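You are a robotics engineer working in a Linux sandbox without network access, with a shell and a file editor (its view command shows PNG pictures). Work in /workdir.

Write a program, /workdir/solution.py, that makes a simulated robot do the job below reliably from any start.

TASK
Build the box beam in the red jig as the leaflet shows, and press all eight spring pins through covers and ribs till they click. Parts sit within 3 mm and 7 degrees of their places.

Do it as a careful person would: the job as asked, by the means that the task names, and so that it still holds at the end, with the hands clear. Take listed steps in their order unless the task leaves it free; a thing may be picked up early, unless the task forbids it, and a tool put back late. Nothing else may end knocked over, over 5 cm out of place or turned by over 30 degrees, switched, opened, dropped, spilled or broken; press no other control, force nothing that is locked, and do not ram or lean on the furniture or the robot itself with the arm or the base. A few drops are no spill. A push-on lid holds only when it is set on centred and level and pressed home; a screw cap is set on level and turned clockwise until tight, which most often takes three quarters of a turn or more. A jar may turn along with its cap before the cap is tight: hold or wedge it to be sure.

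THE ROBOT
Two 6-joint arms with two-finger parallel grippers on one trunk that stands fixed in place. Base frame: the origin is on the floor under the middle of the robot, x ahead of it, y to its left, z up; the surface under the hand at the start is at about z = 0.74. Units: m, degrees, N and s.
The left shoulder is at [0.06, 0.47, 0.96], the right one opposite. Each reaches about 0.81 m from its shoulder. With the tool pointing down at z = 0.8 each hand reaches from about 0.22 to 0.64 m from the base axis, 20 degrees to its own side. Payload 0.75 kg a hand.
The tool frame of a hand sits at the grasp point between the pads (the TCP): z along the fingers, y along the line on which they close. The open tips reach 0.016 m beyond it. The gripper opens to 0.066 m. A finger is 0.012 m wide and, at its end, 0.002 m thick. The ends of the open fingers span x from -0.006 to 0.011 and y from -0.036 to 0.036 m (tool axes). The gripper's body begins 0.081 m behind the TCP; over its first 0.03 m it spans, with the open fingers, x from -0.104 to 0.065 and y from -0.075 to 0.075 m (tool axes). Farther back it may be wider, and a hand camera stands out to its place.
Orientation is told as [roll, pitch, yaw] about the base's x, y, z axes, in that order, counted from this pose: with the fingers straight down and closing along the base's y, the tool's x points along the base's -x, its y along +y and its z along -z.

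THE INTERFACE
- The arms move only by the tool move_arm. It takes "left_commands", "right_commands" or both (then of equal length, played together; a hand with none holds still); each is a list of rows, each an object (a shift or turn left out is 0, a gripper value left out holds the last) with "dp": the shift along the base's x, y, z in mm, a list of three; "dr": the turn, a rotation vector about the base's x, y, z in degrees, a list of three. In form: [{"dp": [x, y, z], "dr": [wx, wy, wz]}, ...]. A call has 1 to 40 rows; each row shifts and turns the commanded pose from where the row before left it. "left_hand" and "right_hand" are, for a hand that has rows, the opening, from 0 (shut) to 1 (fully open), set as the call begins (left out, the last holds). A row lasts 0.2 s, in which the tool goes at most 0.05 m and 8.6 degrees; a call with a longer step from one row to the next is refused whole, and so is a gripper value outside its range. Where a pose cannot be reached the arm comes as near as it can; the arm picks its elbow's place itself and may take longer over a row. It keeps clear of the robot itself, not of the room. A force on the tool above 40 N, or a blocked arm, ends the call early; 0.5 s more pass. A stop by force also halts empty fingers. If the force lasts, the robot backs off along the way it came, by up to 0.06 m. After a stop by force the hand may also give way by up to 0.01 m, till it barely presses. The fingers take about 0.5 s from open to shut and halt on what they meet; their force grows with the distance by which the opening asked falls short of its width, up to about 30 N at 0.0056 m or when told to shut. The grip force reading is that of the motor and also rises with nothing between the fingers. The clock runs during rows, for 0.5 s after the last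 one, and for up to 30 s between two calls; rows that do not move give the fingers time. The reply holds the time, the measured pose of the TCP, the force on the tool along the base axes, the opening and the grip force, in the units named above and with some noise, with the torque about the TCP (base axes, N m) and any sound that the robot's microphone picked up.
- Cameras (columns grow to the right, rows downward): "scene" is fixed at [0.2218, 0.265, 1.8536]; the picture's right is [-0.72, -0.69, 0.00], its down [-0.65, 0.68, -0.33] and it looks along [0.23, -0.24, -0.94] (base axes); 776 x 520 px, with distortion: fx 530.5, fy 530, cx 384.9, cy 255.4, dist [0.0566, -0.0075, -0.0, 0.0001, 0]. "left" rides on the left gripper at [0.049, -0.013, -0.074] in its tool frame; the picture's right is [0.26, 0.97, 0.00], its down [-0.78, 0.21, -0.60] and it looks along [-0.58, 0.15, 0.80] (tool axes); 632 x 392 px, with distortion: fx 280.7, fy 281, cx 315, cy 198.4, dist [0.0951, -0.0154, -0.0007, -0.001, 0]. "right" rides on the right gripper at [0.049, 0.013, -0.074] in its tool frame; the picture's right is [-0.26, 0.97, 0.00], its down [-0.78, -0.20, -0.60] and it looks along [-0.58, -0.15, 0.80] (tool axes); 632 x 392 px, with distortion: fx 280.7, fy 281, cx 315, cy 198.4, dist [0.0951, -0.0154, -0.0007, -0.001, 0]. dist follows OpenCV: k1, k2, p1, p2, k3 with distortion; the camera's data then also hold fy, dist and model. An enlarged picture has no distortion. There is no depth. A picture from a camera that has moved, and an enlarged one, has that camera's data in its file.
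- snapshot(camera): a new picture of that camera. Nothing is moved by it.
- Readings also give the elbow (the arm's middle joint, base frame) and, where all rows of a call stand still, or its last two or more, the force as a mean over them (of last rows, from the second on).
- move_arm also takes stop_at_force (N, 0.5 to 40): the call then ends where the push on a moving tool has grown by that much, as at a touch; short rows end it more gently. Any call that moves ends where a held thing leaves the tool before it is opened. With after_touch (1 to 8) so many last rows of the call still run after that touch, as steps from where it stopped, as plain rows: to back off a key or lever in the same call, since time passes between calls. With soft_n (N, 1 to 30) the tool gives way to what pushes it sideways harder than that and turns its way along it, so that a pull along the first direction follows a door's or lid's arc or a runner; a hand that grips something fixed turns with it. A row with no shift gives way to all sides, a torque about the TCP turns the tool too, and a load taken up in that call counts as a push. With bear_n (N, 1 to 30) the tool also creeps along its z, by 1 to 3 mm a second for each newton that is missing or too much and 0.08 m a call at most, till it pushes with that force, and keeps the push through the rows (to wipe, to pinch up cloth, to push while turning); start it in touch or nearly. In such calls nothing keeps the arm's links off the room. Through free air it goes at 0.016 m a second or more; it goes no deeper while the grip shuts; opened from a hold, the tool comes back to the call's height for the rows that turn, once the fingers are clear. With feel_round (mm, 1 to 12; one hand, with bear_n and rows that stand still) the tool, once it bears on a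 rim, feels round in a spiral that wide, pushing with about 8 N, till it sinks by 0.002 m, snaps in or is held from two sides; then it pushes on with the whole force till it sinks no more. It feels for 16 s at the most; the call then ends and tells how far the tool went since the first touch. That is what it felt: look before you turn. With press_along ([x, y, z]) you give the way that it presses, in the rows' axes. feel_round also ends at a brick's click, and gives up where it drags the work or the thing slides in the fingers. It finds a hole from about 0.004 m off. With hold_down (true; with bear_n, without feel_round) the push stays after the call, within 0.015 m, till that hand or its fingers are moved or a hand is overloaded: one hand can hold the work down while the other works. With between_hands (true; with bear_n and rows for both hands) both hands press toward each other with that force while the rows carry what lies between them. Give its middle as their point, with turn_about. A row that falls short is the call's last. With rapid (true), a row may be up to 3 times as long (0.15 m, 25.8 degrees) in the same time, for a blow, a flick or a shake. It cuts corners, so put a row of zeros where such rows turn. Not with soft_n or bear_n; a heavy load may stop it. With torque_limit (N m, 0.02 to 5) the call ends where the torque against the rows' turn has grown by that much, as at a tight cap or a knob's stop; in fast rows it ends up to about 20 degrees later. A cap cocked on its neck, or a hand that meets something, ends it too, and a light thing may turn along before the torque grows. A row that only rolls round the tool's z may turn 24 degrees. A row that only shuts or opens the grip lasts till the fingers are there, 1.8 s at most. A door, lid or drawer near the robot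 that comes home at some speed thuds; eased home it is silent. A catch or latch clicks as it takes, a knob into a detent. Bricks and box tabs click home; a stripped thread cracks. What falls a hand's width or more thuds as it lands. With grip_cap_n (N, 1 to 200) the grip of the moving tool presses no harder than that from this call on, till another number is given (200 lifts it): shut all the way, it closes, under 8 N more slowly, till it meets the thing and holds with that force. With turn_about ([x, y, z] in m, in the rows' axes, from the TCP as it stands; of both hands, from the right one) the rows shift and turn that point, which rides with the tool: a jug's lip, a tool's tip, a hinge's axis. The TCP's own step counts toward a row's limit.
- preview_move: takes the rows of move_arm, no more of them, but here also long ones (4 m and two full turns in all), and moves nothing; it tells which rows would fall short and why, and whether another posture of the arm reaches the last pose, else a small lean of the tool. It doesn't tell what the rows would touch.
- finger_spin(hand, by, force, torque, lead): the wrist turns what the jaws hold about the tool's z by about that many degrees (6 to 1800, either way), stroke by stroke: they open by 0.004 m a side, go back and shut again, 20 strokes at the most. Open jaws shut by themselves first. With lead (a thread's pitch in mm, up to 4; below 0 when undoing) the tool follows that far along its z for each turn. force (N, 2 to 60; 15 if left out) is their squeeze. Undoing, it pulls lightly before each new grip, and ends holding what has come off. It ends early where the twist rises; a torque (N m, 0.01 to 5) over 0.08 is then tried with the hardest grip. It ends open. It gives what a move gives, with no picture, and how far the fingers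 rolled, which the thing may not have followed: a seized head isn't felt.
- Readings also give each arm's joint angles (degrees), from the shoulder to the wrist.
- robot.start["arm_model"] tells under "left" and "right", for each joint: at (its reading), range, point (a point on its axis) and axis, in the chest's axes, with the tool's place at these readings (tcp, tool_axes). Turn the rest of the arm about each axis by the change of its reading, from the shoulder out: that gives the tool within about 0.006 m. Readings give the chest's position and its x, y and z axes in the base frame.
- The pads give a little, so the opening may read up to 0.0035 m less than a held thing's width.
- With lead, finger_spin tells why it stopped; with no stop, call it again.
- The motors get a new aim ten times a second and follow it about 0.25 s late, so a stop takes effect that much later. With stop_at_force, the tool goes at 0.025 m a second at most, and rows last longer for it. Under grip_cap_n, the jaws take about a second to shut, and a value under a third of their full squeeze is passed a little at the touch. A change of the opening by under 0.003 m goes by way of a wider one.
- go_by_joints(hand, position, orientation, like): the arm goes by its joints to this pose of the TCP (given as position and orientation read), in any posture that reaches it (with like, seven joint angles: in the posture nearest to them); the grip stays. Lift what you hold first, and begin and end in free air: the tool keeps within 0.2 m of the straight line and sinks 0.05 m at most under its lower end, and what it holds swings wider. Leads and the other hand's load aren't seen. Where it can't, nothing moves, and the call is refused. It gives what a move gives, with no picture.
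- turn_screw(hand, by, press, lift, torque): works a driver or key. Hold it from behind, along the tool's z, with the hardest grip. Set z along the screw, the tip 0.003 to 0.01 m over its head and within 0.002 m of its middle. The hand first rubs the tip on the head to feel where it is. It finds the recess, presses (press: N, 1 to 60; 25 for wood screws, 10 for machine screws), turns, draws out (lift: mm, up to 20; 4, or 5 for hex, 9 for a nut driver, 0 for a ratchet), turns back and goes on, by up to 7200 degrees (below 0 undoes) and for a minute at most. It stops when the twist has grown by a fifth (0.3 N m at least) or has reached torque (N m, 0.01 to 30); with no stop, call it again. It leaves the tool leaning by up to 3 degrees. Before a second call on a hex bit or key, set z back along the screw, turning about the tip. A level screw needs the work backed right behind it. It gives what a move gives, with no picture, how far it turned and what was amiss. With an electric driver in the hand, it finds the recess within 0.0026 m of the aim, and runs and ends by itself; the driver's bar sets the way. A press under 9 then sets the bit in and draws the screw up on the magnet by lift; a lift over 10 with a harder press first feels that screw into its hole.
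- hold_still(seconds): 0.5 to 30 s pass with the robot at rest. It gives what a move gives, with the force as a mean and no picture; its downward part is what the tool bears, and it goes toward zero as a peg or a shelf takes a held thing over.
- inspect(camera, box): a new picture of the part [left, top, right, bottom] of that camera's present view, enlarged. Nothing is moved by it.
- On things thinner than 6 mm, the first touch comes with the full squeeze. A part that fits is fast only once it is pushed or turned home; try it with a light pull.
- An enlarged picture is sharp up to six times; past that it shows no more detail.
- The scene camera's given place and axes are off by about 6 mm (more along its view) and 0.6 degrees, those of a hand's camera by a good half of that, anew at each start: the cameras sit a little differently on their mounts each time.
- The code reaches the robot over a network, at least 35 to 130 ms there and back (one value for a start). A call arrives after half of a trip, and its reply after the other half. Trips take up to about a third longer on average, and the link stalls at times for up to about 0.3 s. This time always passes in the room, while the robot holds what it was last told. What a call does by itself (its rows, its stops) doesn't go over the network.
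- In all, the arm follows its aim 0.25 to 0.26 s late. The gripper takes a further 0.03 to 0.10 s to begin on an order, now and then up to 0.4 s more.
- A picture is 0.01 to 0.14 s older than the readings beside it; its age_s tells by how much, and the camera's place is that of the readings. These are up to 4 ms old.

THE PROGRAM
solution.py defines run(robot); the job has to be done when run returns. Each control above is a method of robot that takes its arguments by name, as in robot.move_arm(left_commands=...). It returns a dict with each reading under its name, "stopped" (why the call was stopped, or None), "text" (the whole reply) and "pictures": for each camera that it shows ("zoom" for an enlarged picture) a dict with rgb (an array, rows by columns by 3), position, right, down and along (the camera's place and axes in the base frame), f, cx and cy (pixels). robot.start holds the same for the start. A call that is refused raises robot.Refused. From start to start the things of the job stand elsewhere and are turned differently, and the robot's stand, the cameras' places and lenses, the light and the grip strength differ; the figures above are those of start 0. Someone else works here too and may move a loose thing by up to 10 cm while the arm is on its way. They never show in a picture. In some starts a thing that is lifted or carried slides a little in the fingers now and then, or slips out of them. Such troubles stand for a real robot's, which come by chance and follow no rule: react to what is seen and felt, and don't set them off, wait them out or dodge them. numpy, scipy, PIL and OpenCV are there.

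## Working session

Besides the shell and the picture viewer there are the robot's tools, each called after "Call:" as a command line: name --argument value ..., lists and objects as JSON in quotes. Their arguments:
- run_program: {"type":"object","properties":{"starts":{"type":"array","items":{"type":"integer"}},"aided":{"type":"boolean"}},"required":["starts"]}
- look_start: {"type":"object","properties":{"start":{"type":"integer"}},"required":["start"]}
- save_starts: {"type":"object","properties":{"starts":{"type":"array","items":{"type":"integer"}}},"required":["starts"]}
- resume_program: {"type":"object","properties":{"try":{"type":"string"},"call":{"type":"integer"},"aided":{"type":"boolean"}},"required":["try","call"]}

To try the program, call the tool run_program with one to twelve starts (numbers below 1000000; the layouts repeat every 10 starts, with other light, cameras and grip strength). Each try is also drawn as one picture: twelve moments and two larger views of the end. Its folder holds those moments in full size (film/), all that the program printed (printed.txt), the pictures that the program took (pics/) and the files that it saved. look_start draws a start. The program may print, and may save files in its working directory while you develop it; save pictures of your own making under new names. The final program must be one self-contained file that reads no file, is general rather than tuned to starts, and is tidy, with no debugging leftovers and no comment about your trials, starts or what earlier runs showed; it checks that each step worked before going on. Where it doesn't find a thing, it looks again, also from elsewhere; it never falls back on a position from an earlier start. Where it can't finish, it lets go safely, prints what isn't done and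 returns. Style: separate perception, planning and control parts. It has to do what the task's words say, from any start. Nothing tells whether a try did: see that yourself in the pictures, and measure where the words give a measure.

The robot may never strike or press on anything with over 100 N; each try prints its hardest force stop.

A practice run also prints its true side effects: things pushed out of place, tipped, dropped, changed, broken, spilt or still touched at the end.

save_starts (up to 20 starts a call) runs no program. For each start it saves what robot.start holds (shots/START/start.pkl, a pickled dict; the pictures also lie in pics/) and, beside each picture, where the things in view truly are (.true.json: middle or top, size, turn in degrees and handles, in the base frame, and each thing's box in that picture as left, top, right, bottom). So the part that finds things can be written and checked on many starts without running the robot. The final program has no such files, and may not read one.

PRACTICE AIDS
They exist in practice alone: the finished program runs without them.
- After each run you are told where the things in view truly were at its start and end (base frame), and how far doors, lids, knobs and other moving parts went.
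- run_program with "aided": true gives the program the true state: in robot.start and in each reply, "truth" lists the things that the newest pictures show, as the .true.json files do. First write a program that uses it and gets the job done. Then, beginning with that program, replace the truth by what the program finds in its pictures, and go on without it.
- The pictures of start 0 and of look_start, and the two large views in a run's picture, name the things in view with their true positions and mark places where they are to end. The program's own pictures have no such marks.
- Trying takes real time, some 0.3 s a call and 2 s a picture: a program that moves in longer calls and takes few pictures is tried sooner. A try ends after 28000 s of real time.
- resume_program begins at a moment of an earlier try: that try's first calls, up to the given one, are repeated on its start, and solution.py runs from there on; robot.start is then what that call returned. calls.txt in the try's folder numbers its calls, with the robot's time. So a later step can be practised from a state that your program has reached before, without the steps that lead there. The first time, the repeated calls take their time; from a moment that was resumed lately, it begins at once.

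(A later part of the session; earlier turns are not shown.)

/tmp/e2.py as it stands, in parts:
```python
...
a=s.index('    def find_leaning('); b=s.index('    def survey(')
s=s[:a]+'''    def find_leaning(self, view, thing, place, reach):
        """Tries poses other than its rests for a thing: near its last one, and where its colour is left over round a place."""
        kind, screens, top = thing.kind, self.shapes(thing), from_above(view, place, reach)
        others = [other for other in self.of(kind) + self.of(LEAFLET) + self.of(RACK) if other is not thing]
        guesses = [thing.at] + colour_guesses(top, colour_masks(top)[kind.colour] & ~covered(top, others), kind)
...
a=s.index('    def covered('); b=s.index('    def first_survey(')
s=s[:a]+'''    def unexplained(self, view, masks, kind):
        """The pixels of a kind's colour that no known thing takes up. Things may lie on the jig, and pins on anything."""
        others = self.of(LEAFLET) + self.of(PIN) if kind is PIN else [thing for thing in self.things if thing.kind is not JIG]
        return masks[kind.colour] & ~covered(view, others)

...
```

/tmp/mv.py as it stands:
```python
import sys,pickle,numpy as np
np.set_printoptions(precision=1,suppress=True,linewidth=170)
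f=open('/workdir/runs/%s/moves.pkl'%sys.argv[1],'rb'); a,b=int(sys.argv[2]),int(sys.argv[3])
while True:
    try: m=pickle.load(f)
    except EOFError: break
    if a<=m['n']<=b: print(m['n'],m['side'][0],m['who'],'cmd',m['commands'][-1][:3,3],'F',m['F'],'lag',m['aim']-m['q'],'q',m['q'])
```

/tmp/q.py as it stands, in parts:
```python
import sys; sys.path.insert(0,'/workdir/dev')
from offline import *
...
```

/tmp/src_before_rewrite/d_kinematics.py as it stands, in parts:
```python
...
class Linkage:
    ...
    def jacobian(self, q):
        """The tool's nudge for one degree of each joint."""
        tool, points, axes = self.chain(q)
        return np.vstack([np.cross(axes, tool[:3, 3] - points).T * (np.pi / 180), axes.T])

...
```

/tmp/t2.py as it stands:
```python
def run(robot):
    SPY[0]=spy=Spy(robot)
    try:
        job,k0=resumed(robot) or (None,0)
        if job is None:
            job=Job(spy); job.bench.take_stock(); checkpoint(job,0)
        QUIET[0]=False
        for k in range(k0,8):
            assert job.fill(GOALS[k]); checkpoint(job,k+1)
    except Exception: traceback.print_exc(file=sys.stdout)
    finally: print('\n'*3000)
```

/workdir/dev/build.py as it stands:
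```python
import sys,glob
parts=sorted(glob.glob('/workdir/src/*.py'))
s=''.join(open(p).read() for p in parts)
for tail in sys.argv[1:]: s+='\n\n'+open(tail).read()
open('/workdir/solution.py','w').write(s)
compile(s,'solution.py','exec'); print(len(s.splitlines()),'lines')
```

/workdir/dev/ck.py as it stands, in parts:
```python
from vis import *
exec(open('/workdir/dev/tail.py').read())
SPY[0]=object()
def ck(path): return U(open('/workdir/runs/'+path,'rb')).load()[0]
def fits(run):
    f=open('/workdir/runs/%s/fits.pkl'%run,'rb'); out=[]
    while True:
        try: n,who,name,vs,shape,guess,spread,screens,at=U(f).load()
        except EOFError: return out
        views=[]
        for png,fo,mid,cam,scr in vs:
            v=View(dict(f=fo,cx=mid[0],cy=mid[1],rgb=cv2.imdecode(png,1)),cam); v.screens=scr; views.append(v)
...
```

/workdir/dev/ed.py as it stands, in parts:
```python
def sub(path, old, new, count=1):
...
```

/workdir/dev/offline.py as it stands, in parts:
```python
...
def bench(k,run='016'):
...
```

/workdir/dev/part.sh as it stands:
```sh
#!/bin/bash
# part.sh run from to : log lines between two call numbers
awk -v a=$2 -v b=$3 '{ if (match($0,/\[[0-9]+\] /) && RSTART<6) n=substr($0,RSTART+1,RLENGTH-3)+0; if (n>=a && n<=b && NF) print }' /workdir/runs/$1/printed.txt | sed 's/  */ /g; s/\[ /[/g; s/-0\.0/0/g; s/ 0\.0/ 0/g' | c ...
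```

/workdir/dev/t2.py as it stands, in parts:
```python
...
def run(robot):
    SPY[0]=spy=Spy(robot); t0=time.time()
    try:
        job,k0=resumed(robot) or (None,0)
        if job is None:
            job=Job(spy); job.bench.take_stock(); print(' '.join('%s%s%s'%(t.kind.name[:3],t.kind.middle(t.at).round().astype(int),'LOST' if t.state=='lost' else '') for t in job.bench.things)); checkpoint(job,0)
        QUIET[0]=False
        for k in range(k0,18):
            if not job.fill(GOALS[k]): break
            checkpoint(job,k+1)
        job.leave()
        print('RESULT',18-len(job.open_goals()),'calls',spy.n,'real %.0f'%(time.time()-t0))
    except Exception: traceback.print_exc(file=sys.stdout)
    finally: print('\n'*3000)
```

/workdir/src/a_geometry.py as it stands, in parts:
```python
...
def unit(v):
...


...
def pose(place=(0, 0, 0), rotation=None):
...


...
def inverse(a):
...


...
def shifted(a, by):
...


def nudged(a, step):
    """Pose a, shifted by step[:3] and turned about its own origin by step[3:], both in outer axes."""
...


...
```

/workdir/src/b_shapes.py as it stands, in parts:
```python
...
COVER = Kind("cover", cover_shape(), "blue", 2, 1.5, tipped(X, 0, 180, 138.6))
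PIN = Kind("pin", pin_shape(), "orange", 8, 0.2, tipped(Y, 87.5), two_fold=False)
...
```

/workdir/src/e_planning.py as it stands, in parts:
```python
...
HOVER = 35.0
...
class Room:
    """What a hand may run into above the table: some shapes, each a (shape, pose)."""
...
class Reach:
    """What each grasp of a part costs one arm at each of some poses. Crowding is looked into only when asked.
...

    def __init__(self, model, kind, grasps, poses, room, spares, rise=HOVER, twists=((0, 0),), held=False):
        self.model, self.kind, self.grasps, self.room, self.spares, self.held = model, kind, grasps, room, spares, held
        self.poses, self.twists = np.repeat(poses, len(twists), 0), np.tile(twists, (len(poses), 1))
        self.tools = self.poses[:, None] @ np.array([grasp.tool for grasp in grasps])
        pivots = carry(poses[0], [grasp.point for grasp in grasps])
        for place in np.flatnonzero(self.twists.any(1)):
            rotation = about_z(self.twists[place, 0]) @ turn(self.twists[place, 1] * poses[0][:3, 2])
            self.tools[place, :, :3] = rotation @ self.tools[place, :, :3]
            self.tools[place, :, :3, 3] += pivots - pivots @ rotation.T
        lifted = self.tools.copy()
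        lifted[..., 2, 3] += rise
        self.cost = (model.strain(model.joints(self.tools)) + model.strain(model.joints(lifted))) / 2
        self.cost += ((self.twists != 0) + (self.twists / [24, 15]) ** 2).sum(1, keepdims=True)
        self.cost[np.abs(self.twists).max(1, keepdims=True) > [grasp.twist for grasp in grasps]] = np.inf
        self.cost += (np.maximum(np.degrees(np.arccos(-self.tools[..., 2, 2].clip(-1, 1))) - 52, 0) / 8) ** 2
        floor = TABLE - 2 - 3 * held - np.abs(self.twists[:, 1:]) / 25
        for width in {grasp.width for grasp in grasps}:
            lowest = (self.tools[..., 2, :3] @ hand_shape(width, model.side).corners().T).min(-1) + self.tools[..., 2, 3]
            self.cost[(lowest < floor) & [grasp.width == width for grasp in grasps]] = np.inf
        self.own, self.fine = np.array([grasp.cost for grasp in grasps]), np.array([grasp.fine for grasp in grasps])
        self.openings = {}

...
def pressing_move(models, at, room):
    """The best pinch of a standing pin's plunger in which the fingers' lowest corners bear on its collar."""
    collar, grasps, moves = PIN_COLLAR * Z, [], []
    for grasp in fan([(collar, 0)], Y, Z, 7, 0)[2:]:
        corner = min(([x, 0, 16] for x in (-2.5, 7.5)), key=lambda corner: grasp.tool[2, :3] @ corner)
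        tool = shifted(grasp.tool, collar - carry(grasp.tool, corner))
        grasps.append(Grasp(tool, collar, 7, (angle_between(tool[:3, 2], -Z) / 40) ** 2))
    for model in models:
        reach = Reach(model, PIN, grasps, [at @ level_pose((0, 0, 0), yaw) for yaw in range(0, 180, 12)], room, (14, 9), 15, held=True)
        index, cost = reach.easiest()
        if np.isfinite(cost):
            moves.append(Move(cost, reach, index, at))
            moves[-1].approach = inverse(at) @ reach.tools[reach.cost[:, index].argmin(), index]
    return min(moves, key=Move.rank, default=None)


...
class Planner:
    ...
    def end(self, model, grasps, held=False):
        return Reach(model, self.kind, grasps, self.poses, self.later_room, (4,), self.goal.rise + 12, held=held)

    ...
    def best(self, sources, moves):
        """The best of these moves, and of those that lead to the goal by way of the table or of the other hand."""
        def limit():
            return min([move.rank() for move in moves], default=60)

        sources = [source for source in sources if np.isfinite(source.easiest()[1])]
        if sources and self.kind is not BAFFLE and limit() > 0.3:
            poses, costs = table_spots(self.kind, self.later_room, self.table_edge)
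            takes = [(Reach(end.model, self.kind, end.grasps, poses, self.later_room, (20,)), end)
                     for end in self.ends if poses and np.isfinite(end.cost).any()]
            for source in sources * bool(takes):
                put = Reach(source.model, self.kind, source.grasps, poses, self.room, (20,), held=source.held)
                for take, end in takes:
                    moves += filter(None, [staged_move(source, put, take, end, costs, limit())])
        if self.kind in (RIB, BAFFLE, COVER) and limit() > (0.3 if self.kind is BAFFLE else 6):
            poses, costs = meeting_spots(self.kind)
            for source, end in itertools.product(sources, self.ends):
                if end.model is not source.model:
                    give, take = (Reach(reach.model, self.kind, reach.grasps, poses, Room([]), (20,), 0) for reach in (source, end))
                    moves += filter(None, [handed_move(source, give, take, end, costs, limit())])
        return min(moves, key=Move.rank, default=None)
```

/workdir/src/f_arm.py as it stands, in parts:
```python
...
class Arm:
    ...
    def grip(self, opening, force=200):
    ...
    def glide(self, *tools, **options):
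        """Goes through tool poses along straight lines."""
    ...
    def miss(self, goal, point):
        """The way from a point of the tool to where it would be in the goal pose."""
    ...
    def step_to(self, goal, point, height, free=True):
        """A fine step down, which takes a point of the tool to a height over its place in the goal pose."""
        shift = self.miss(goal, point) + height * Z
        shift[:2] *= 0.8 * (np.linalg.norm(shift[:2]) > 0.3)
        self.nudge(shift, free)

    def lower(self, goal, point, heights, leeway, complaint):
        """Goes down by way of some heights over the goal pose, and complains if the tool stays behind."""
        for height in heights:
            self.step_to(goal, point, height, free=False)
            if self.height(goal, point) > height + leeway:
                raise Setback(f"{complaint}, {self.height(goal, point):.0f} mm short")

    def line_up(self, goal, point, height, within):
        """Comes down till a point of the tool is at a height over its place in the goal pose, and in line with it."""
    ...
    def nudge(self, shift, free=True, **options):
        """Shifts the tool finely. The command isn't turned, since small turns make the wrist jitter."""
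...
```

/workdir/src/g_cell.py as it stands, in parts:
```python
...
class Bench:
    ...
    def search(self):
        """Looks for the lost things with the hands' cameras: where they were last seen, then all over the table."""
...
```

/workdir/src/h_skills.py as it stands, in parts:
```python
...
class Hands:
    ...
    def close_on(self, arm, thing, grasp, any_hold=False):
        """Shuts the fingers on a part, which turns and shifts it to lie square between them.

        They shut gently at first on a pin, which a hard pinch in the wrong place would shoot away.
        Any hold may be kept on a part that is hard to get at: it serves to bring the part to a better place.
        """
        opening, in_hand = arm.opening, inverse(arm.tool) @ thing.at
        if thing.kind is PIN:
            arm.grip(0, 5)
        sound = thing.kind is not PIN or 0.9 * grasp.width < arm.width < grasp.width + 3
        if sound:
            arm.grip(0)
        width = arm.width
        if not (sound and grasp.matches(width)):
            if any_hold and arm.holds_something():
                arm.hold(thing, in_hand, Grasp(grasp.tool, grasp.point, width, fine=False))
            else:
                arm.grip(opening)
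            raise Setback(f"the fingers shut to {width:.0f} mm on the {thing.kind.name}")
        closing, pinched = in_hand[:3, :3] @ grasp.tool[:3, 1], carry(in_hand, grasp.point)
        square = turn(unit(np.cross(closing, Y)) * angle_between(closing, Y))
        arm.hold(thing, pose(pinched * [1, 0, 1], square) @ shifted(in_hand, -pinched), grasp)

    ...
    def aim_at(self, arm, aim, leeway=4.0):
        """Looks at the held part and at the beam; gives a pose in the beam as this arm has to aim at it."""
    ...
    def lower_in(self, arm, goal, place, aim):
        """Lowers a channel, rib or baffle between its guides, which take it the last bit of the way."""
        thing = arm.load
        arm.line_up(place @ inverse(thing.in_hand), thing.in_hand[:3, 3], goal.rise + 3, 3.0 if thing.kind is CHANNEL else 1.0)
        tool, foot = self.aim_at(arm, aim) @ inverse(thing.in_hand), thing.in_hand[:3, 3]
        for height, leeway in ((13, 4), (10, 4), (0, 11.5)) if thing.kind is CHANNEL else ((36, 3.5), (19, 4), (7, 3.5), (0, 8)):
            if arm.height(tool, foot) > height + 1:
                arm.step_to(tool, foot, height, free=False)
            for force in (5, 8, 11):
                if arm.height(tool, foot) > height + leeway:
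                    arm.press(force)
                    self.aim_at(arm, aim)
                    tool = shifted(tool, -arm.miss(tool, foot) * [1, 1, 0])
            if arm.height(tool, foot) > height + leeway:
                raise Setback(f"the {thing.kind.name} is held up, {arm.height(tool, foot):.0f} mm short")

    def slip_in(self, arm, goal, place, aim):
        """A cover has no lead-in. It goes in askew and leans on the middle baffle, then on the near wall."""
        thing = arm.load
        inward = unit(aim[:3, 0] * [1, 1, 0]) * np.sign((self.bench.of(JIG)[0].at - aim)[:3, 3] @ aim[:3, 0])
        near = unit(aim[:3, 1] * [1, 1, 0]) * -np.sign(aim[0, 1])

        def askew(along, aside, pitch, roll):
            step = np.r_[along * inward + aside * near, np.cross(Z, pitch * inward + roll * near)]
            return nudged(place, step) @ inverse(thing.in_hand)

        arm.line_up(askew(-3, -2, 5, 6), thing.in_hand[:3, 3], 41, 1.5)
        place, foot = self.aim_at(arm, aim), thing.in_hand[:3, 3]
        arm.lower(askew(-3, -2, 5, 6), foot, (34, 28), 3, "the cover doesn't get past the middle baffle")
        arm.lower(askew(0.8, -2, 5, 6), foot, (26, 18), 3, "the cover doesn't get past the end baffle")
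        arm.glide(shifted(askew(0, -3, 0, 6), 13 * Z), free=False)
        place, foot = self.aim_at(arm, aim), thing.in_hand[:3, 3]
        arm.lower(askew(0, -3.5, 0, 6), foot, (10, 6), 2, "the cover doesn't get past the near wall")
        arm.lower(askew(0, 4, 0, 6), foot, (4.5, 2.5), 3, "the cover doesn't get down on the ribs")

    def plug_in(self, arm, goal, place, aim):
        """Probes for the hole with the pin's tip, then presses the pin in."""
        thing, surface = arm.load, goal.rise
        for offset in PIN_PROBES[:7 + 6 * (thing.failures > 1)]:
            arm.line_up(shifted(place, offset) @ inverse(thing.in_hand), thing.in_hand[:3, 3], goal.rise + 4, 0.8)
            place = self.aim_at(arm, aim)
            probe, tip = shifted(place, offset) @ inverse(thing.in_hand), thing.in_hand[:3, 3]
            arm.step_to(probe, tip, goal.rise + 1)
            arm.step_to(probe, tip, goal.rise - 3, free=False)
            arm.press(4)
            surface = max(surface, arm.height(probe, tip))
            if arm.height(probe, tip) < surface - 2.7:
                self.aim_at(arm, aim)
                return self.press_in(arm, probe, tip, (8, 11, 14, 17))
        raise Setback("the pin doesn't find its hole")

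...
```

```bash
cd /workdir; F='glide\|grip [1-9]\|seen_pl\|^the '; dev/part.sh 040_start45 612 624 140 | grep -v "$F"; echo; dev/part.sh 040_start45 660 678 140 | grep -v "$F"; echo; dev/part.sh 040_start45 745 754 140 | grep -v "$F"; echo; dev/part.sh 040_start45 852 861 140 | grep -v "$F"; echo; dev/part.sh 040_start49 500 510 140 | grep -v "$F"
```

```text
PICK pin [321. 1. 746.] by left t40H o32 w12 sk[0 0] cost 1.2 final True
 [617] resting_fit 0.56/0.50 n96 d [1.3 -2.1 -0.2 0 0 -1.7] TRUE[3.9 -1.8 0.2]
 [617] resting_fit 0.36/0.27 n95 d [2.0 -1.1 -0.2 -0.2 0.1 1.9] TRUE[8.2 4.0 0.4]
 [619] step h4 [0.3 -1.0 5.0] rot 0.9
 [620] step h0 [-0.3 0.1 -0.2] rot 0.9
 [621] grip 0 -> 20.1 force 3.4
!! [622] the fingers shut to 20 mm on the pin
SURVEY pin[631 -64 747] pin[675 -133 746] pin[323 -2 746]
PICK pin [323. -2. 746.] by left t40H o32 w12 sk[0 0] cost 1.2 final True

 [660] hold #0 0.63/0.58 0.63/0.56 d [0.1 0 0 0 -0.1 0] TRUE[6.5 -2.9 -0.4]
 [661] step h13 [-0.3 -0.3 11.7] rot 0.7
 [662] step h9 [1.7 -1.6 11.5] rot 0.1
 [663] press 4 at [523.3 21.6 835.9] F [-2.4 1.3 5.8] w 12.8
 [665] step h20 [0.4 -1.3 20.7] rot 0.3
 [666] step h16 [-0.6 -0.5 15.8] rot 0.4
 [667] hold #0 0.60/0.54 0.61/0.55 d [-0.2 0.1 0 0.1 0.2 0] TRUE[6.9 -2.2 -1.2]
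 [668] step h13 [-0.3 -0.5 14.7] rot 0.7
 [669] step h9 [2.7 -1.0 14.1] rot 0.6
 [670] press 4 at [520.2 22.1 838.3] F [2.3 -1.9 6.5] w 12.8
 [672] step h20 [-0.9 1.4 18.5] rot 0.6
 [673] step h16 [-0.3 0.1 15.2] rot 0.7
 [674] hold #1 0.51/0.31 0.62/0.52 d [-3.5 0.1 -0.1 0.2 6.0 -0.3] TRUE[8.1 -2.9 -1.5]
!! [674] the pin has slid in the fingers
 [676] hold #0 0.63/0.56 0.66/0.59 d [-0.1 0 0 0 0.1 0] TRUE[7.4 -1.8 -2.0]
BUILD IN pin [-34. -16.5 30.3] by left t54L bend 63
 [678] hold #0 0.59/0.51 0.64/0.57 d [-0.1 0 0 0 0.2 0] TRUE[7.7 -2.2 -1.5]

PICK pin [366. -87. 746.] by right t40H o32 w12 sk[0 0] cost 0 final True
 [748] resting_fit 0.46/0.40 n103 d [1.1 -1.5 -0.6 0.4 0.3 0.8] TRUE[3.6 -0.8 0.1]
 [748] resting_fit 0.31/0.28 n101 d [-0.4 -1.3 -0.2 -0.2 -0.1 2.1] TRUE[-0.6 5.0 0.4]
 [750] step h4 [0.2 0.1 3.2] rot 0.3
 [751] step h0 [0.3 0.5 -0.6] rot 0.5
 [752] grip 0 -> 18.7 force 2.7
!! [753] the fingers shut to 19 mm on the pin
SURVEY pin[631 -64 747] pin[367 -89 746]
PICK pin [367. -89. 746.] by right t39H o32 w12 sk[0 0] cost 0 final True

 [858] resting_fit 0.46/0.38 n94 d [-1.4 -1.1 0.1 0 0 -3.7] TRUE[3.4 -4.6 0.6]
 [858] resting_fit 0.35/0.20 n95 d [2.1 -0.1 0.1 0.5 0.1 -3.4] TRUE[2.8 1.7 0.4]
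 [860] step h10 [0.6 1.4 13.1] rot 0.3
!! [860] the fingers don't get down beside the pin, 13 mm short
SURVEY pin[613 -68 747]
PICK pin [613. -68. 747.] by right t43H o32 w12 sk[0 -26] cost 4.4 final False

 [500] press 0 at [559.4 104.6 823.5] F [3.5 -5.0 -1.6] w 12.6
=== checkpoint call 502 (goal 11) t=1152 cpu=85
PICK pin [345. 47. 747.] by left t44L o32 w12 sk[0 0] cost 2.6 final True
 [504] resting_fit 0.55/0.53 n64 d [0.1 0.4 0 0 -0.3 1.3] TRUE[-0.6 0.8 0.4]
 [504] resting_fit 0.38/0.34 n67 d [1.5 1.3 0.4 0 1.3 -2.5] TRUE[-5.1 0.7 0.4]
 [506] step h4 [0.7 -0.9 4.5] rot 0.2
 [507] step h0 [0.7 -1.8 0.3] rot 1.1
 [508] grip 0 -> 23.3 force 3.1
!! [509] the fingers shut to 23 mm on the pin
SURVEY pin[693 -194 747] pin[673 -444 746] pin[351 -376 746] pin[427 -394 747] pin[345 47 746] pin[488 -44 746] pin[646 -230 746]
PICK pin [351. -376. 746.] by right t34H o32 w12 sk[0 0] cost 3.0 final True
```

```bash
cd /workdir; cat > /tmp/ps.py <<'EOF'
import sys,re,glob
for p in sorted(glob.glob('/workdir/runs/%s*/printed.txt'%sys.argv[1])):
    L=open(p).read().splitlines(); out=None
    for l in L:
        if l.startswith('BUILD IN pin'):
            if out: print(out)
            out=p.split('/')[-2][9:]+' '+re.sub(r'\s+',' ',l[12:]).replace('by ','').replace(' 30.3',''); continue
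        if out is None: continue
        m=re.search(r'step h(\S+) (\[.*?\])',l)
        if m and m.group(1) in sys.argv[2:]: out+=' %s%s'%(m.group(1),m.group(2))
        m=re.search(r'press (\d+)',l)
        if m: out+=' P'+m.group(1)
        if 'snap' in l: out+=' snap'
        if l.startswith('!!') or 'grip' in l: print(out,l[:60] if l.startswith('!!') else ''); out=None
EOF
python3 /tmp/ps.py 040 13 9; python3 /tmp/mv.py 040_start45 657 670
```

```text
45  [ 94. -16.5] left t49L bend 82 13[0.1 0.0 12.3] 9[0.4 0.2 9.3] P4 P8 P11 snap P14 P0 
45  [ 34. -16.5] left t59L bend 72 13[-0.7 0.1 14.0] 9[0.6 0.0 9.8] P4 P8 P11 snap P14 P0 
45  [94. 16.5] left t48L bend 82 13[1.3 -1.8 15.5] 9[1.6 -1.6 10.9] P4 13[0.6 -0.7 12.9] 9[1.2 -1.7 10.5] P4 13[0.3 -0.5 12.7] 9[1.1 -0.6 10.6] P4 13[-0.6 1.0 12.1] 9[-0.9 0.5 8.2] P4 P8 P11 snap P14 P0 
45  [34. 16.5] right t53L bend 34 13[0.3 -1.0 11.0] 9[-0.6 -0.8 9.0] P4 P8 P11 snap P14 P0 
45  [-94. -16.5] right t48L bend 51 13[0.5 0.6 13.7] 9[-0.4 0.0 8.8] P4 P8 P11 snap P14 P0 
45  [-34. -16.5] left t48L bend 60 13[0.4 -0.5 13.2] 9[0.7 -1.0 10.0] P4 13[-0.3 -0.3 11.7] 9[1.7 -1.6 11.5] P4 13[-0.3 -0.5 14.7] 9[2.7 -1.0 14.1] P4 !! [674] the pin has slid in the fingers
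45  [-34. -16.5] left t54L bend 63 13[0.4 1.1 12.6] 9[0.6 -0.4 11.1] P4 13[-0.2 0.3 12.9] 9[0.2 1.2 10.0] P4 13[1.0 -0.3 14.5] 9[2.1 -1.1 11.3] P4 13[-0.8 0.1 12.2] 9[-0.7 0.6 9.9] P4 P8 P11 snap P14 P0 
45  [-94. 16.5] right t48L bend 61 13[-0.1 -0.3 13.3] 9[0.7 0.6 10.7] P4 13[0.2 0.6 13.0] 9[1.5 1.6 12.2] P4 13[-0.2 0.7 12.1] 9[0.7 1.1 12.1] P4 13[-0.6 -0.1 12.7] 9[1.1 1.9 12.2] P4 13[-0.4 0.3 13.1] 9[0.6 1.5 10.6] P4 P8 P11 snap P14 P0 
45  [-34. 16.5] right t48L bend 49 13[0.1 -0.5 11.5] 9[0.4 -0.2 9.4] P4 P8 snap P11 P0 
49  [ 94. -16.5] left t49L bend 65 13[0.2 1.1 12.1] 9[0.6 0.5 9.7] P4 P8 P11 snap P14 P0 
49  [ 34. -16.5] right t53L bend 34 13[0.0 -1.0 11.3] 9[0.5 -0.8 10.2] P4 P8 P11 snap P14 P0 
49  [94. 16.5] left t48L bend 70 13[0.2 -0.0 13.4] 9[0.5 0.1 9.2] P4 P8 P11 P14 snap P17 P0 
49  [34. 16.5] right t53L bend 45 13[1.6 0.5 14.1] 9[0.5 -0.5 9.4] P4 P8 snap P11 P0 
49  [-94. -16.5] right t52L bend 58 13[-0.4 0.5 13.6] 9[0.4 0.6 9.2] P4 P8 P11 snap P14 P0 
49  [-34. -16.5] right t48H bend 48 13[0.2 0.8 12.8] 9[0.7 0.2 10.3] P4 P8 P11 snap P14 P0 
49  [-94. 16.5] right t46L bend 51 13[0.4 0.3 12.7] 9[0.4 0.2 9.4] P4 P8 snap P11 P0 
49  [-34. 16.5] right t48L bend 56 13[-0.4 0.2 13.5] 9[0.7 1.1 9.8] P4 P8 snap P11 P0 
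657 l sweep cmd [527.   33.7 853.7] F [ 0.6 -1.1  3.7] lag [-0.1 -0.4 -0.3  0.1  0.1 -0.6] q [ 52.8  47.1  70.7 -56.8  40.1  87.7]
658 l nudge cmd [529.4  32.2 853.7] F [-9.2 11.3  2.1] lag [-0.1 -0.4 -0.9 -0.3  0.1 -0. ] q [ 52.7  47.6  70.2 -55.9  40.2  86.4]
659 l nudge cmd [528.   30.2 850.2] F [-8.4 12.5  3.3] lag [ 0.2 -0.4 -0.8 -0.6  0.1  0.4] q [ 52.7  48.1  69.9 -55.9  40.3  86.5]
661 l nudge cmd [528.   29.5 847.6] F [-8.9 11.6  4. ] lag [ 0.1 -0.5 -0.8 -0.6 -0.   0.2] q [ 52.8  48.6  69.7 -56.1  40.3  87. ]
662 l nudge cmd [527.9  33.3 839.7] F [ 0.7 -1.   5.6] lag [-0.  -0.5  0.5 -0.9 -0.5  0.8] q [ 52.7  48.8  69.8 -57.3  39.8  88.2]
663 l press cmd [527.3  31.9 838.9] F [-2.4  1.3  5.8] lag [ 0.1 -0.3 -0.1  0.1 -0.   0. ] q [ 52.7  48.8  69.8 -57.5  39.7  88.5]
664 l sweep cmd [521.2  31.9 855.5] F [-1.7  2.3  5. ] lag [ 0.1 -0.5 -0.  -0.6 -0.4  0.6] q [ 53.2  46.5  71.4 -56.5  40.6  87.2]
665 l nudge cmd [522.7  33.5 850.1] F [ 1.2 -2.1  4.6] lag [-0.1 -0.5  0.2 -0.5 -0.4  0.4] q [ 53.2  47.   71.4 -57.3  40.   88.2]
666 l nudge cmd [522.5  34.5 844.9] F [ 1.9 -2.7  3.3] lag [-0.1 -0.4  0.1 -0.6 -0.3  0.5] q [ 53.2  47.2  71.9 -58.   39.5  89.1]
668 l nudge cmd [525.5  32.7 846.1] F [-7.8 12.8  5.7] lag [-0.2 -0.2 -0.8  0.  -0.   0.1] q [ 53.1  47.5  71.6 -57.8  39.5  88.3]
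669 l nudge cmd [526.4  32.2 841. ] F [-7.1  8.8  8.3] lag [-0.1  0.1 -0.5 -0.1 -0.3  0.4] q [ 53.   48.   71.  -58.1  39.5  88.6]
670 l press cmd [523.9  33.2 839.1] F [ 2.3 -1.9  6.5] lag [ 0.  -0.2  0.   0.3 -0.2 -0.3] q [ 53.   48.   71.1 -58.5  39.4  89.3]
```

```bash
cd /workdir; cat > /tmp/e6.py <<'EOF'
import sys; sys.path.insert(0,'/workdir/dev')
from ed import sub
H='/workdir/src/h_skills.py'; P='/workdir/src/e_planning.py'; A='/workdir/src/f_arm.py'
s=open(H).read(); a=s.index('    def slip_in('); b=s.index('    def plug_in(')
s=s[:a]+'''    def slip_in(self, arm, goal, place, aim):
        """A cover has no lead-in. It goes in askew and leans on the nearer baffle, then on the far wall.

        That way the shoulder keeps turning one way, and its play stays taken up.
        """
        thing, toward = arm.load, arm.linkage.shoulder - aim[:3, 3]
        near_end, near_side = (unit(axis * [1, 1, 0]) * np.sign(axis @ toward) for axis in aim[:3, :2].T)

        def askew(along, across, pitch, roll):
            step = np.r_[along * near_end - across * near_side, np.cross(Z, pitch * near_end - roll * near_side)]
            return nudged(place, step) @ inverse(thing.in_hand)

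        arm.line_up(askew(-3, -3, 5, 0), thing.in_hand[:3, 3], 40, 1.5)
        place, foot = self.aim_at(arm, aim), thing.in_hand[:3, 3]
        arm.lower(askew(-3, -3, 5, 0), foot, (35, 30), 2.5, "the cover doesn't get past the first baffle")
        arm.lower(askew(0.8, -3, 5, 0), foot, (25, 19), 2.5, "the cover doesn't get past the second baffle")
        arm.glide(shifted(askew(0, -3, 0, 6), 14 * Z), free=False)
        place, foot = self.aim_at(arm, aim), thing.in_hand[:3, 3]
        arm.lower(askew(0, -3, 0, 6), foot, (10, 6), 1.8, "the cover doesn't get past the far wall")
        arm.lower(askew(0, 3.5, 0, 6), foot, (4.5, 2.5), 3.5, "the cover doesn't get down on the ribs")

'''+s[b:]
open(H,'w').write(s)
sub(A,'''        """Goes down by way of some heights over the goal pose, and complains if the tool stays behind."""
        for height in heights:
            self.step_to(goal, point, height, free=False)
            if self.height(goal, point) > height + leeway:
                raise''','''        """Goes down by way of some heights over the goal pose, and complains if the tool stays behind at a second try."""
        for height in heights:
            for _ in range(2):
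                self.step_to(goal, point, height, free=False)
                if self.height(goal, point) < height + leeway:
                    break
            else:
                raise''')
sub(H,'''        if thing.kind is PIN:
            arm.grip(0, 5)
''','''        for force in (5, 9) * (thing.kind is PIN):
            if arm.width > grasp.width + 3:
                arm.grip(0, force)
''')
sub(H,'((36, 3.5), (19, 4), (7, 3.5), (0, 8))','((36, 3.5), (27, 4), (21, 4), (17, 4), (8, 3.5), (0, 8))')
sub(P,'spares, rise=HOVER, twists','spares, lift=HOVER * Z, twists')
sub(P,'''        lifted = self.tools.copy()
        lifted[..., 2, 3] += rise
''','''        lifted = pose(lift) @ self.tools
''')
sub(P,'(14, 9), 15, held=True)','(14, 9), 15 * Z, held=True)')
sub(P,'Room([]), (20,), 0) for','Room([]), (20,), 0 * Z) for')
sub(P,'''        return Reach(model, self.kind, grasps, self.poses, self.later_room, (4,), self.goal.rise + 12, held=held)''','''        """The grasps at the goal. A cover is rolled toward the far wall there, which takes more reach."""
        lift = (self.goal.rise + 12) * Z + 18 * X * (self.kind is COVER)
        return Reach(model, self.kind, grasps, self.poses, self.later_room, (4,), lift, held=held)''')
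EOF
python3 /tmp/e6.py; cat /tmp/q.py; grep -n "def strain" -A22 src/d_kinematics.py
```

```text
import sys; sys.path.insert(0,'/workdir/dev')
from offline import *
def desc(m,at,ap=True):
    t=at@(m.approach if ap else m.grasp.tool)
    return '%s t%.0f%s o%s w%.0f sk%s'%(m.side[0],angle_between(t[:3,2],-Z),'H' if t[2,0]>0 else 'L',m.opening,m.grasp.width,m.twist)
class FakeHands:
    def __init__(s,b): s.b=b
    def pick_up(s,th,m):
        print(' | %s(%.0f,%.0f) %.1f %s'%(th.kind.name[:3],*th.kind.middle(th.at)[:2],m.cost,desc(m,th.at)),end='')
        a=s.b.arms[m.side=='right']; a.load=th; th.state='held'; th.grasp=m.grasp; th.in_hand=inverse(m.grasp.tool)
    def push(s,th,p): print(' | PUSH',th.kind.middle(th.at)[:2].round(),p.way.round(),end=''); th.at=p.outcome
    def set_down(s,a,d): th=a.load; a.load=None; th.at=d; th.state='loose'; print(' -> (%.0f,%.0f)'%tuple(th.kind.middle(d)[:2]),end='')
    def hand_over(s,a,m):
        th=a.load; a.load=None; s.b.other(a).load=th; th.grasp=m.taker.grasp; th.in_hand=inverse(th.grasp.tool); print(' -> hand',end='')
    def build_in(s,a,g,d):
        th=a.load; a.load=None; th.at=d; th.state='set'; t=d@inverse(th.in_hand); print(' -> goal t%.0f%s z%.0f'%(angle_between(t[:3,2],-Z),'H' if t[2,0]>0 else 'L',th.grasp.point[2]),end='')
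    def discard(s,a): raise SystemExit('discard')
for k in map(int,sys.argv[1:]):
    b=quick(k); j=Job.__new__(Job); j.bench=b; j.hands=FakeHands(b); j.models=[a.model for a in b.arms]; j.at_hand=None
    b.things=[t for t in b.things if t.state!='lost']
    print('layout',k,'jig',j.channel()[:3,3])
    for g in GOALS:
        t0=time.time()
        for _ in range(12):
            try: j.advance()
            except Setback as e: print(' !!',e,end=''); break
            if g not in j.open_goals(): break
        print(' %.0fs'%(time.time()-t0))
        if g in j.open_goals(): break
130:    def strain(self, q):
131-        """A cost for postures near full stretch, near a straight wrist or near a joint's end; infinite past them."""
132-        bend, wrist = q[..., 2] - self.linkage.crook, q[..., 4]
133-        cost = (np.maximum(50 - bend, 0) / 18) ** 2 + (np.maximum(42 - wrist, 0) / 16) ** 2
134-        cost += (np.maximum(np.abs(q[..., 5]) - 155, 0) / 8) ** 2 + (np.maximum(np.abs(q[..., 3]) - 70, 0) / 30) ** 2
135-        room = np.minimum(q - self.linkage.limits[:, 0], self.linkage.limits[:, 1] - q)
136-        cost += np.maximum(4 - room[..., 1], 0) ** 2 / 6
137-        inside = (room > [2, 0.2, 2, 2, 2, 2]).all(-1)
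138-        return np.where(inside & (bend > 17) & (wrist > 13) & (np.abs(q[..., 3]) < 120), cost, np.inf)
139-
140-
141-class Calibration:
142-    """Finds both arms' errors and the jig's pose from the hand cameras' sightings of the jig and of the fingers."""
143-
144-    def __init__(self, models, jig):
145-        self.models, self.sightings, self.finger_fits = models, [], {model: [] for model in models}
146-        self.prior = np.r_[np.zeros(24), jig[:2, 3], yaw_of(jig)]
147-        self.prior_doubt = np.r_[ArmModel.ERRORS, ArmModel.ERRORS, 15, 15, 1.0]
148-        self.terms, self.spread = self.prior.copy(), np.diag(self.prior_doubt ** 2)
149-
150-    def jig(self, terms=None):
151-        x, y, yaw = (self.terms if terms is None else terms)[24:]
152-        return level_pose((x, y, TABLE), yaw)
```

```bash
cd /workdir; cat > /tmp/e7.py <<'EOF'
import sys; sys.path.insert(0,'/workdir/dev')
from ed import sub
H='/workdir/src/h_skills.py'; A='/workdir/src/f_arm.py'
s=open(H).read(); a=s.index('    def slip_in('); b=s.index('    def plug_in(')
s=s[:a]+'''    def slip_in(self, arm, goal, place, aim):
        """A cover has no lead-in. It goes in askew and leans on the farther baffle, then on the far wall.

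        That way the shoulder keeps turning one way, and the sagging arm is pushed into the corner, not out of it.
        """
        thing, away = arm.load, aim[:3, 3] - arm.linkage.shoulder
        far_end, far_side = (unit(axis * [1, 1, 0]) * np.sign(axis @ away) for axis in aim[:3, :2].T)

        def askew(along, across, pitch, roll):
            step = np.r_[along * far_end + across * far_side, np.cross(Z, pitch * far_end + roll * far_side)]
            return nudged(place, step) @ inverse(thing.in_hand)

        arm.line_up(askew(-3, -3, 5, 0), thing.in_hand[:3, 3], 40, 1.5)
        place, foot = self.aim_at(arm, aim), thing.in_hand[:3, 3]
        arm.lower(askew(-3, -3, 5, 0), foot, (34, 29), 2.5, "the cover doesn't get past the first baffle")
        arm.lower(askew(0.8, -3, 5, 0), foot, (25, 19), 2.5, "the cover doesn't get past the second baffle")
        arm.glide(shifted(askew(0, -3, 0, 6), 13 * Z), free=False)
        place, foot = self.aim_at(arm, aim), thing.in_hand[:3, 3]
        arm.lower(askew(0, -3, 0, 6), foot, (9.5, 6), 1.8, "the cover doesn't get past the far wall")
        arm.lower(askew(0, 3.5, 0, 6), foot, (4.5, 2.5), 3.5, "the cover doesn't get down on the ribs")

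'''+s[b:]
open(H,'w').write(s)
sub(A,'''        """A fine step down, which takes a point of the tool to a height over its place in the goal pose."""
        shift = self.miss(goal, point) + height * Z
        shift[:2] *= 0.8 * (np.linalg.norm(shift[:2]) > 0.3)
        self.nudge(shift, free)
''','''        """A fine step down, which takes a point of the tool to a height over its place in the goal pose.

        It draws the tool in only so far that the shoulder, whose play is wide, needn't turn back.
        """
        shift = self.miss(goal, point) + height * Z
        shift[:2] *= 0.8 * (np.linalg.norm(shift[:2]) > 0.3)
        turn_per_shift = np.linalg.inv(self.linkage.jacobian(self.q))[1, :3]
        outward = unit(turn_per_shift * [1, 1, 0])
        self.nudge(shift + outward * np.clip(-(turn_per_shift @ shift) / (turn_per_shift @ outward), 0, max(-shift @ outward, 0)), free)
''')
EOF
python3 /tmp/e7.py; python3 /tmp/q.py 7 9 | grep -i 'cov\|layout' | cut -c1-200; cat > /tmp/j.py <<'EOF'
import sys; sys.path.insert(0,'/workdir/dev')
from ck import *
job=ck('040_start44/ck_362.pkl'); a=job.bench.arms[0]
for q in ([38.2,47.6,64.5,32.7,48.5,-74.2],[38.2,57,45,32.7,48.5,-74.2]):
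    print(q[2]-a.linkage.crook,np.linalg.inv(a.linkage.jacobian(np.array(q)))[1,:3])
EOF
python3 /tmp/j.py
```

```text
layout 7 jig [559.81 -89.18 750.  ]
 | cov(464,-342) 1.8 r t47L o35 w15 sk[0 0] -> goal t47L z11 0s
 | cov(390,-386) 0.0 r t42H o35 w15 sk[0 0] -> goal t42H z11 0s
layout 9 jig [554.56   8.37 750.  ]
 | cov(324,-218) 0.4 r t15H o35 w15 sk[0 0] -> (365,-66) | cov(365,-66) 0.2 l t47L o35 w15 sk[0 0] -> goal t47L z11 11s
 | cov(434,-237) 0.3 r t47L o35 w15 sk[0 0] -> goal t47L z11 5s
53.27778211083946 [ 0.17 -0.13 -0.09]
33.77778211083946 [ 0.26 -0.2  -0.07]
```

```bash
cd /workdir; sed 's/            checkpoint(job,k+1)/            for _ in range(2*(k in (8,9))):\n                job.bench.of(COVER,"set")[-1 if k==8 else int(np.argmin([t.at[1,3] for t in job.bench.of(COVER,"set")]))].state="perched"; print("### again")\n                if not job.fill(GOALS[k]): break\n            checkpoint(job,k+1)/' dev/t2.py > dev/t5.py; cat dev/t5.py; python3 dev/build.py dev/tail.py dev/t5.py
```

```text
SETBACKS_PER_GOAL=7; KEEP[0]=True
def run(robot):
    SPY[0]=spy=Spy(robot); t0=time.time()
    try:
        job,k0=resumed(robot) or (None,0)
        if job is None:
            job=Job(spy); job.bench.take_stock(); print(' '.join('%s%s%s'%(t.kind.name[:3],t.kind.middle(t.at).round().astype(int),'LOST' if t.state=='lost' else '') for t in job.bench.things)); checkpoint(job,0)
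        QUIET[0]=False
        for k in range(k0,18):
            if not job.fill(GOALS[k]): break
            for _ in range(2*(k in (8,9))):
                job.bench.of(COVER,"set")[-1 if k==8 else int(np.argmin([t.at[1,3] for t in job.bench.of(COVER,"set")]))].state="perched"; print("### again")
                if not job.fill(GOALS[k]): break
            checkpoint(job,k+1)
        job.leave()
        print('RESULT',18-len(job.open_goals()),'calls',spy.n,'real %.0f'%(time.time()-t0))
    except Exception: traceback.print_exc(file=sys.stdout)
    finally: print('\n'*3000)
2823 lines
```

Call:
run_program --starts '[54,57,53,50]' --aided true

```text
start 54: the program ran to its end; ended at 2048 s after 973 calls; force stops 0; side effects: none; picture: runs/041_start54/film.png
truly, at the start (base frame, m): notched channel middle [0.363, -0.03, 0.763], turned -90.0 degrees; flanged rib middle [0.487, 0.373, 0.759], turned -161.0 degrees; flanged rib middle [0.58, 0.161, 0.759], turned -80.0 degrees; flanged rib middle [0.346, 0.185, 0.759], turned -153.0 degrees; flanged rib middle [0.415, 0.194, 0.759], turned -79.0 degrees; baffle plate middle [0.545, 0.28, 0.779], turned -90.0 degrees; baffle plate middle [0.545, 0.24, 0.779], turned -90.0 degrees; baffle plate middle [0.545, 0.2, 0.779], turned -90.0 degrees; hat cover middle [0.283, -0.149, 0.748], turned 80.0 degrees; hat cover middle [0.426, -0.259, 0.748], turned 163.0 degrees; spring pin middle [0.661, -0.401, 0.746], turned -98.0 degrees; spring pin middle [0.423, -0.065, 0.746], turned 170.0 degrees; spring pin middle [0.507, -0.406, 0.746], turned -90.0 degrees; spring pin middle [0.274, -0.403, 0.746], turned -152.0 degrees; spring pin middle [0.438, -0.118, 0.75], turned -63.0 degrees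; spring pin middle [0.435, -0.177, 0.746], turned -3.0 degrees
truly, at the end (base frame, m): notched channel middle [0.505, -0.04, 0.773], turned -90.0 degrees; flanged rib middle [0.505, -0.006, 0.771], turned 90.0 degrees; flanged rib middle [0.505, 0.055, 0.771], turned -90.0 degrees; baffle plate middle [0.506, -0.167, 0.785], turned 90.0 degrees; baffle plate middle [0.506, -0.04, 0.785], turned 90.0 degrees; baffle plate middle [0.506, 0.089, 0.785], turned -90.0 degrees; hat cover middle [0.505, 0.024, 0.798], turned 90.0 degrees; hat cover middle [0.505, -0.104, 0.798], turned 90.0 degrees; spring pin middle [0.488, 0.054, 0.803], turned 92.0 degrees; spring pin middle [0.521, -0.074, 0.803], turned 92.0 degrees; spring pin middle [0.488, -0.074, 0.803], turned 49.0 degrees; spring pin middle [0.489, -0.005, 0.803], turned 83.0 degrees; spring pin middle [0.488, -0.134, 0.803], turned 95.0 degrees; spring pin middle [0.522, -0.005, 0.803], turned 166.0 degrees; spring pin middle [0.521, 0.054, 0.803], turned 105.0 degrees; spring pin middle [0.521, -0.134, 0.803], turned 95.0 degrees

start 57: the program ran to its end; ended at 2372 s after 1199 calls; force stops 0; side effects: none; picture: runs/041_start57/film.png
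truly, at the start (base frame, m): notched channel middle [0.375, -0.029, 0.763], turned -98.0 degrees; flanged rib middle [0.527, 0.137, 0.759], turned 7.0 degrees; flanged rib middle [0.565, 0.305, 0.759], turned -76.0 degrees; flanged rib middle [0.511, 0.253, 0.759], turned -78.0 degrees; flanged rib middle [0.431, 0.302, 0.759], turned -103.0 degrees; baffle plate middle [0.595, 0.23, 0.779], turned -90.0 degrees; baffle plate middle [0.595, 0.19, 0.779], turned -90.0 degrees; baffle plate middle [0.595, 0.15, 0.779], turned -90.0 degrees; hat cover middle [0.382, -0.383, 0.748], turned -84.0 degrees; hat cover middle [0.457, -0.34, 0.748], turned -86.0 degrees; spring pin middle [0.366, -0.258, 0.746], turned 22.0 degrees; spring pin middle [0.479, -0.065, 0.749], turned -92.0 degrees; spring pin middle [0.319, -0.203, 0.746], turned 7.0 degrees; spring pin middle [0.529, -0.278, 0.746], turned -114.0 degrees; spring pin middle [0.627, -0.214, 0.748], turned -85.0 degrees; spring pin middle [0.78, -0.43, 0.746], turned 29.0 degrees
truly, at the end (base frame, m): notched channel middle [0.555, -0.09, 0.773], turned -90.0 degrees; flanged rib middle [0.555, -0.185, 0.771], turned 90.0 degrees; flanged rib middle [0.555, -0.123, 0.771], turned -90.0 degrees; baffle plate middle [0.555, -0.218, 0.785], turned 90.0 degrees; baffle plate middle [0.555, -0.09, 0.785], turned 90.0 degrees; baffle plate middle [0.555, 0.038, 0.785], turned -90.0 degrees; hat cover middle [0.554, -0.026, 0.798], turned -90.0 degrees; hat cover middle [0.555, -0.154, 0.798], turned -90.0 degrees; spring pin middle [0.571, 0.004, 0.803], turned 99.0 degrees; spring pin middle [0.538, 0.004, 0.803], turned 94.0 degrees; spring pin middle [0.571, -0.056, 0.803], turned 86.0 degrees; spring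 pin middle [0.571, -0.184, 0.803], turned -68.0 degrees; spring pin middle [0.538, -0.184, 0.803], turned 93.0 degrees; spring pin middle [0.538, -0.124, 0.803], turned -143.0 degrees; spring pin middle [0.538, -0.056, 0.803], turned 111.0 degrees; spring pin middle [0.571, -0.124, 0.803], turned 38.0 degrees

start 53: the program ran to its end; ended at 1917 s after 915 calls; force stops 0; side effects: none; picture: runs/041_start53/film.png
truly, at the start (base frame, m): notched channel middle [0.371, 0.101, 0.763], turned -85.0 degrees; flanged rib middle [0.397, 0.305, 0.759], turned 89.0 degrees; flanged rib middle [0.673, 0.198, 0.759], turned 102.0 degrees; flanged rib middle [0.646, 0.109, 0.759], turned -174.0 degrees; flanged rib middle [0.646, 0.323, 0.759], turned 137.0 degrees; baffle plate middle [0.545, 0.33, 0.779], turned -90.0 degrees; baffle plate middle [0.545, 0.29, 0.779], turned -90.0 degrees; baffle plate middle [0.545, 0.25, 0.779], turned -90.0 degrees; hat cover middle [0.272, -0.063, 0.748], turned 104.0 degrees; hat cover middle [0.42, -0.283, 0.748], turned -84.0 degrees; spring pin middle [0.749, -0.328, 0.746], turned 135.0 degrees; spring pin middle [0.292, -0.328, 0.746], turned -161.0 degrees; spring pin middle [0.325, -0.166, 0.746], turned 103.0 degrees; spring pin middle [0.332, -0.26, 0.746], turned -110.0 degrees; spring pin middle [0.41, -0.165, 0.746], turned -19.0 degrees; spring pin middle [0.626, -0.193, 0.746], turned -118.0 degrees
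truly, at the end (base frame, m): notched channel middle [0.505, 0.01, 0.773], turned -90.0 degrees; flanged rib middle [0.505, 0.105, 0.771], turned -90.0 degrees; flanged rib middle [0.505, 0.043, 0.771], turned 90.0 degrees; baffle plate middle [0.505, -0.118, 0.785], turned 90.0 degrees; baffle plate middle [0.506, 0.01, 0.785], turned -90.0 degrees; baffle plate middle [0.506, 0.138, 0.785], turned -90.0 degrees; hat cover middle [0.505, -0.055, 0.798], turned 90.0 degrees; hat cover middle [0.505, 0.074, 0.798], turned 90.0 degrees; spring pin middle [0.488, -0.024, 0.803], turned 75.0 degrees; spring pin middle [0.522, 0.104, 0.803], turned 88.0 degrees; spring pin middle [0.489, 0.044, 0.803], turned 99.0 degrees; spring pin middle [0.522, 0.044, 0.803], turned 113.0 degrees; spring pin middle [0.489, 0.104, 0.802], turned 87.0 degrees; spring pin middle [0.488, -0.084, 0.803], turned 98.0 degrees; spring pin middle [0.521, -0.084, 0.803], turned 75.0 degrees; spring pin middle [0.522, -0.024, 0.803], turned 107.0 degrees

start 50: the program ran to its end; ended at 2411 s after 1158 calls; force stops 0; side effects: none; picture: runs/041_start50/film.png
truly, at the start (base frame, m): notched channel middle [0.418, 0.064, 0.763], turned -90.0 degrees; flanged rib middle [0.489, 0.151, 0.759], turned -4.0 degrees; flanged rib middle [0.442, 0.263, 0.759], turned -121.0 degrees; flanged rib middle [0.501, 0.557, 0.759], turned -164.0 degrees; flanged rib middle [0.336, 0.299, 0.759], turned 74.0 degrees; baffle plate middle [0.595, 0.43, 0.779], turned -90.0 degrees; baffle plate middle [0.595, 0.39, 0.779], turned -90.0 degrees; baffle plate middle [0.595, 0.35, 0.779], turned -90.0 degrees; hat cover middle [0.352, -0.183, 0.748], turned -13.0 degrees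; hat cover middle [0.468, -0.162, 0.748], turned -97.0 degrees; spring pin middle [0.413, -0.269, 0.746], turned -16.0 degrees; spring pin middle [0.327, 0.208, 0.746], turned 57.0 degrees; spring pin middle [0.601, -0.31, 0.746], turned 121.0 degrees; spring pin middle [0.369, -0.1, 0.746], turned -81.0 degrees; spring pin middle [0.478, -0.28, 0.746], turned -67.0 degrees; spring pin middle [0.474, 0.043, 0.746], turned 170.0 degrees
truly, at the end (base frame, m): notched channel middle [0.555, 0.11, 0.773], turned -90.0 degrees; flanged rib middle [0.555, 0.077, 0.771], turned -90.0 degrees; flanged rib middle [0.555, 0.015, 0.771], turned 90.0 degrees; baffle plate middle [0.555, -0.018, 0.785], turned 90.0 degrees; baffle plate middle [0.555, 0.11, 0.785], turned -90.0 degrees; baffle plate middle [0.555, 0.238, 0.785], turned -90.0 degrees; hat cover middle [0.555, 0.174, 0.798], turned 90.0 degrees; hat cover middle [0.555, 0.045, 0.798], turned 90.0 degrees; spring pin middle [0.571, 0.144, 0.803], turned 65.0 degrees; spring pin middle [0.571, 0.204, 0.803], turned 99.0 degrees; spring pin middle [0.571, 0.076, 0.803], turned 127.0 degrees; spring pin middle [0.538, 0.204, 0.803], turned 133.0 degrees; spring pin middle [0.538, 0.144, 0.803], turned 51.0 degrees; spring pin middle [0.572, 0.016, 0.803], turned -59.0 degrees; spring pin middle [0.539, 0.016, 0.803], turned 79.0 degrees; spring pin middle [0.66, 0.036, 0.746], turned 138.0 degrees
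```

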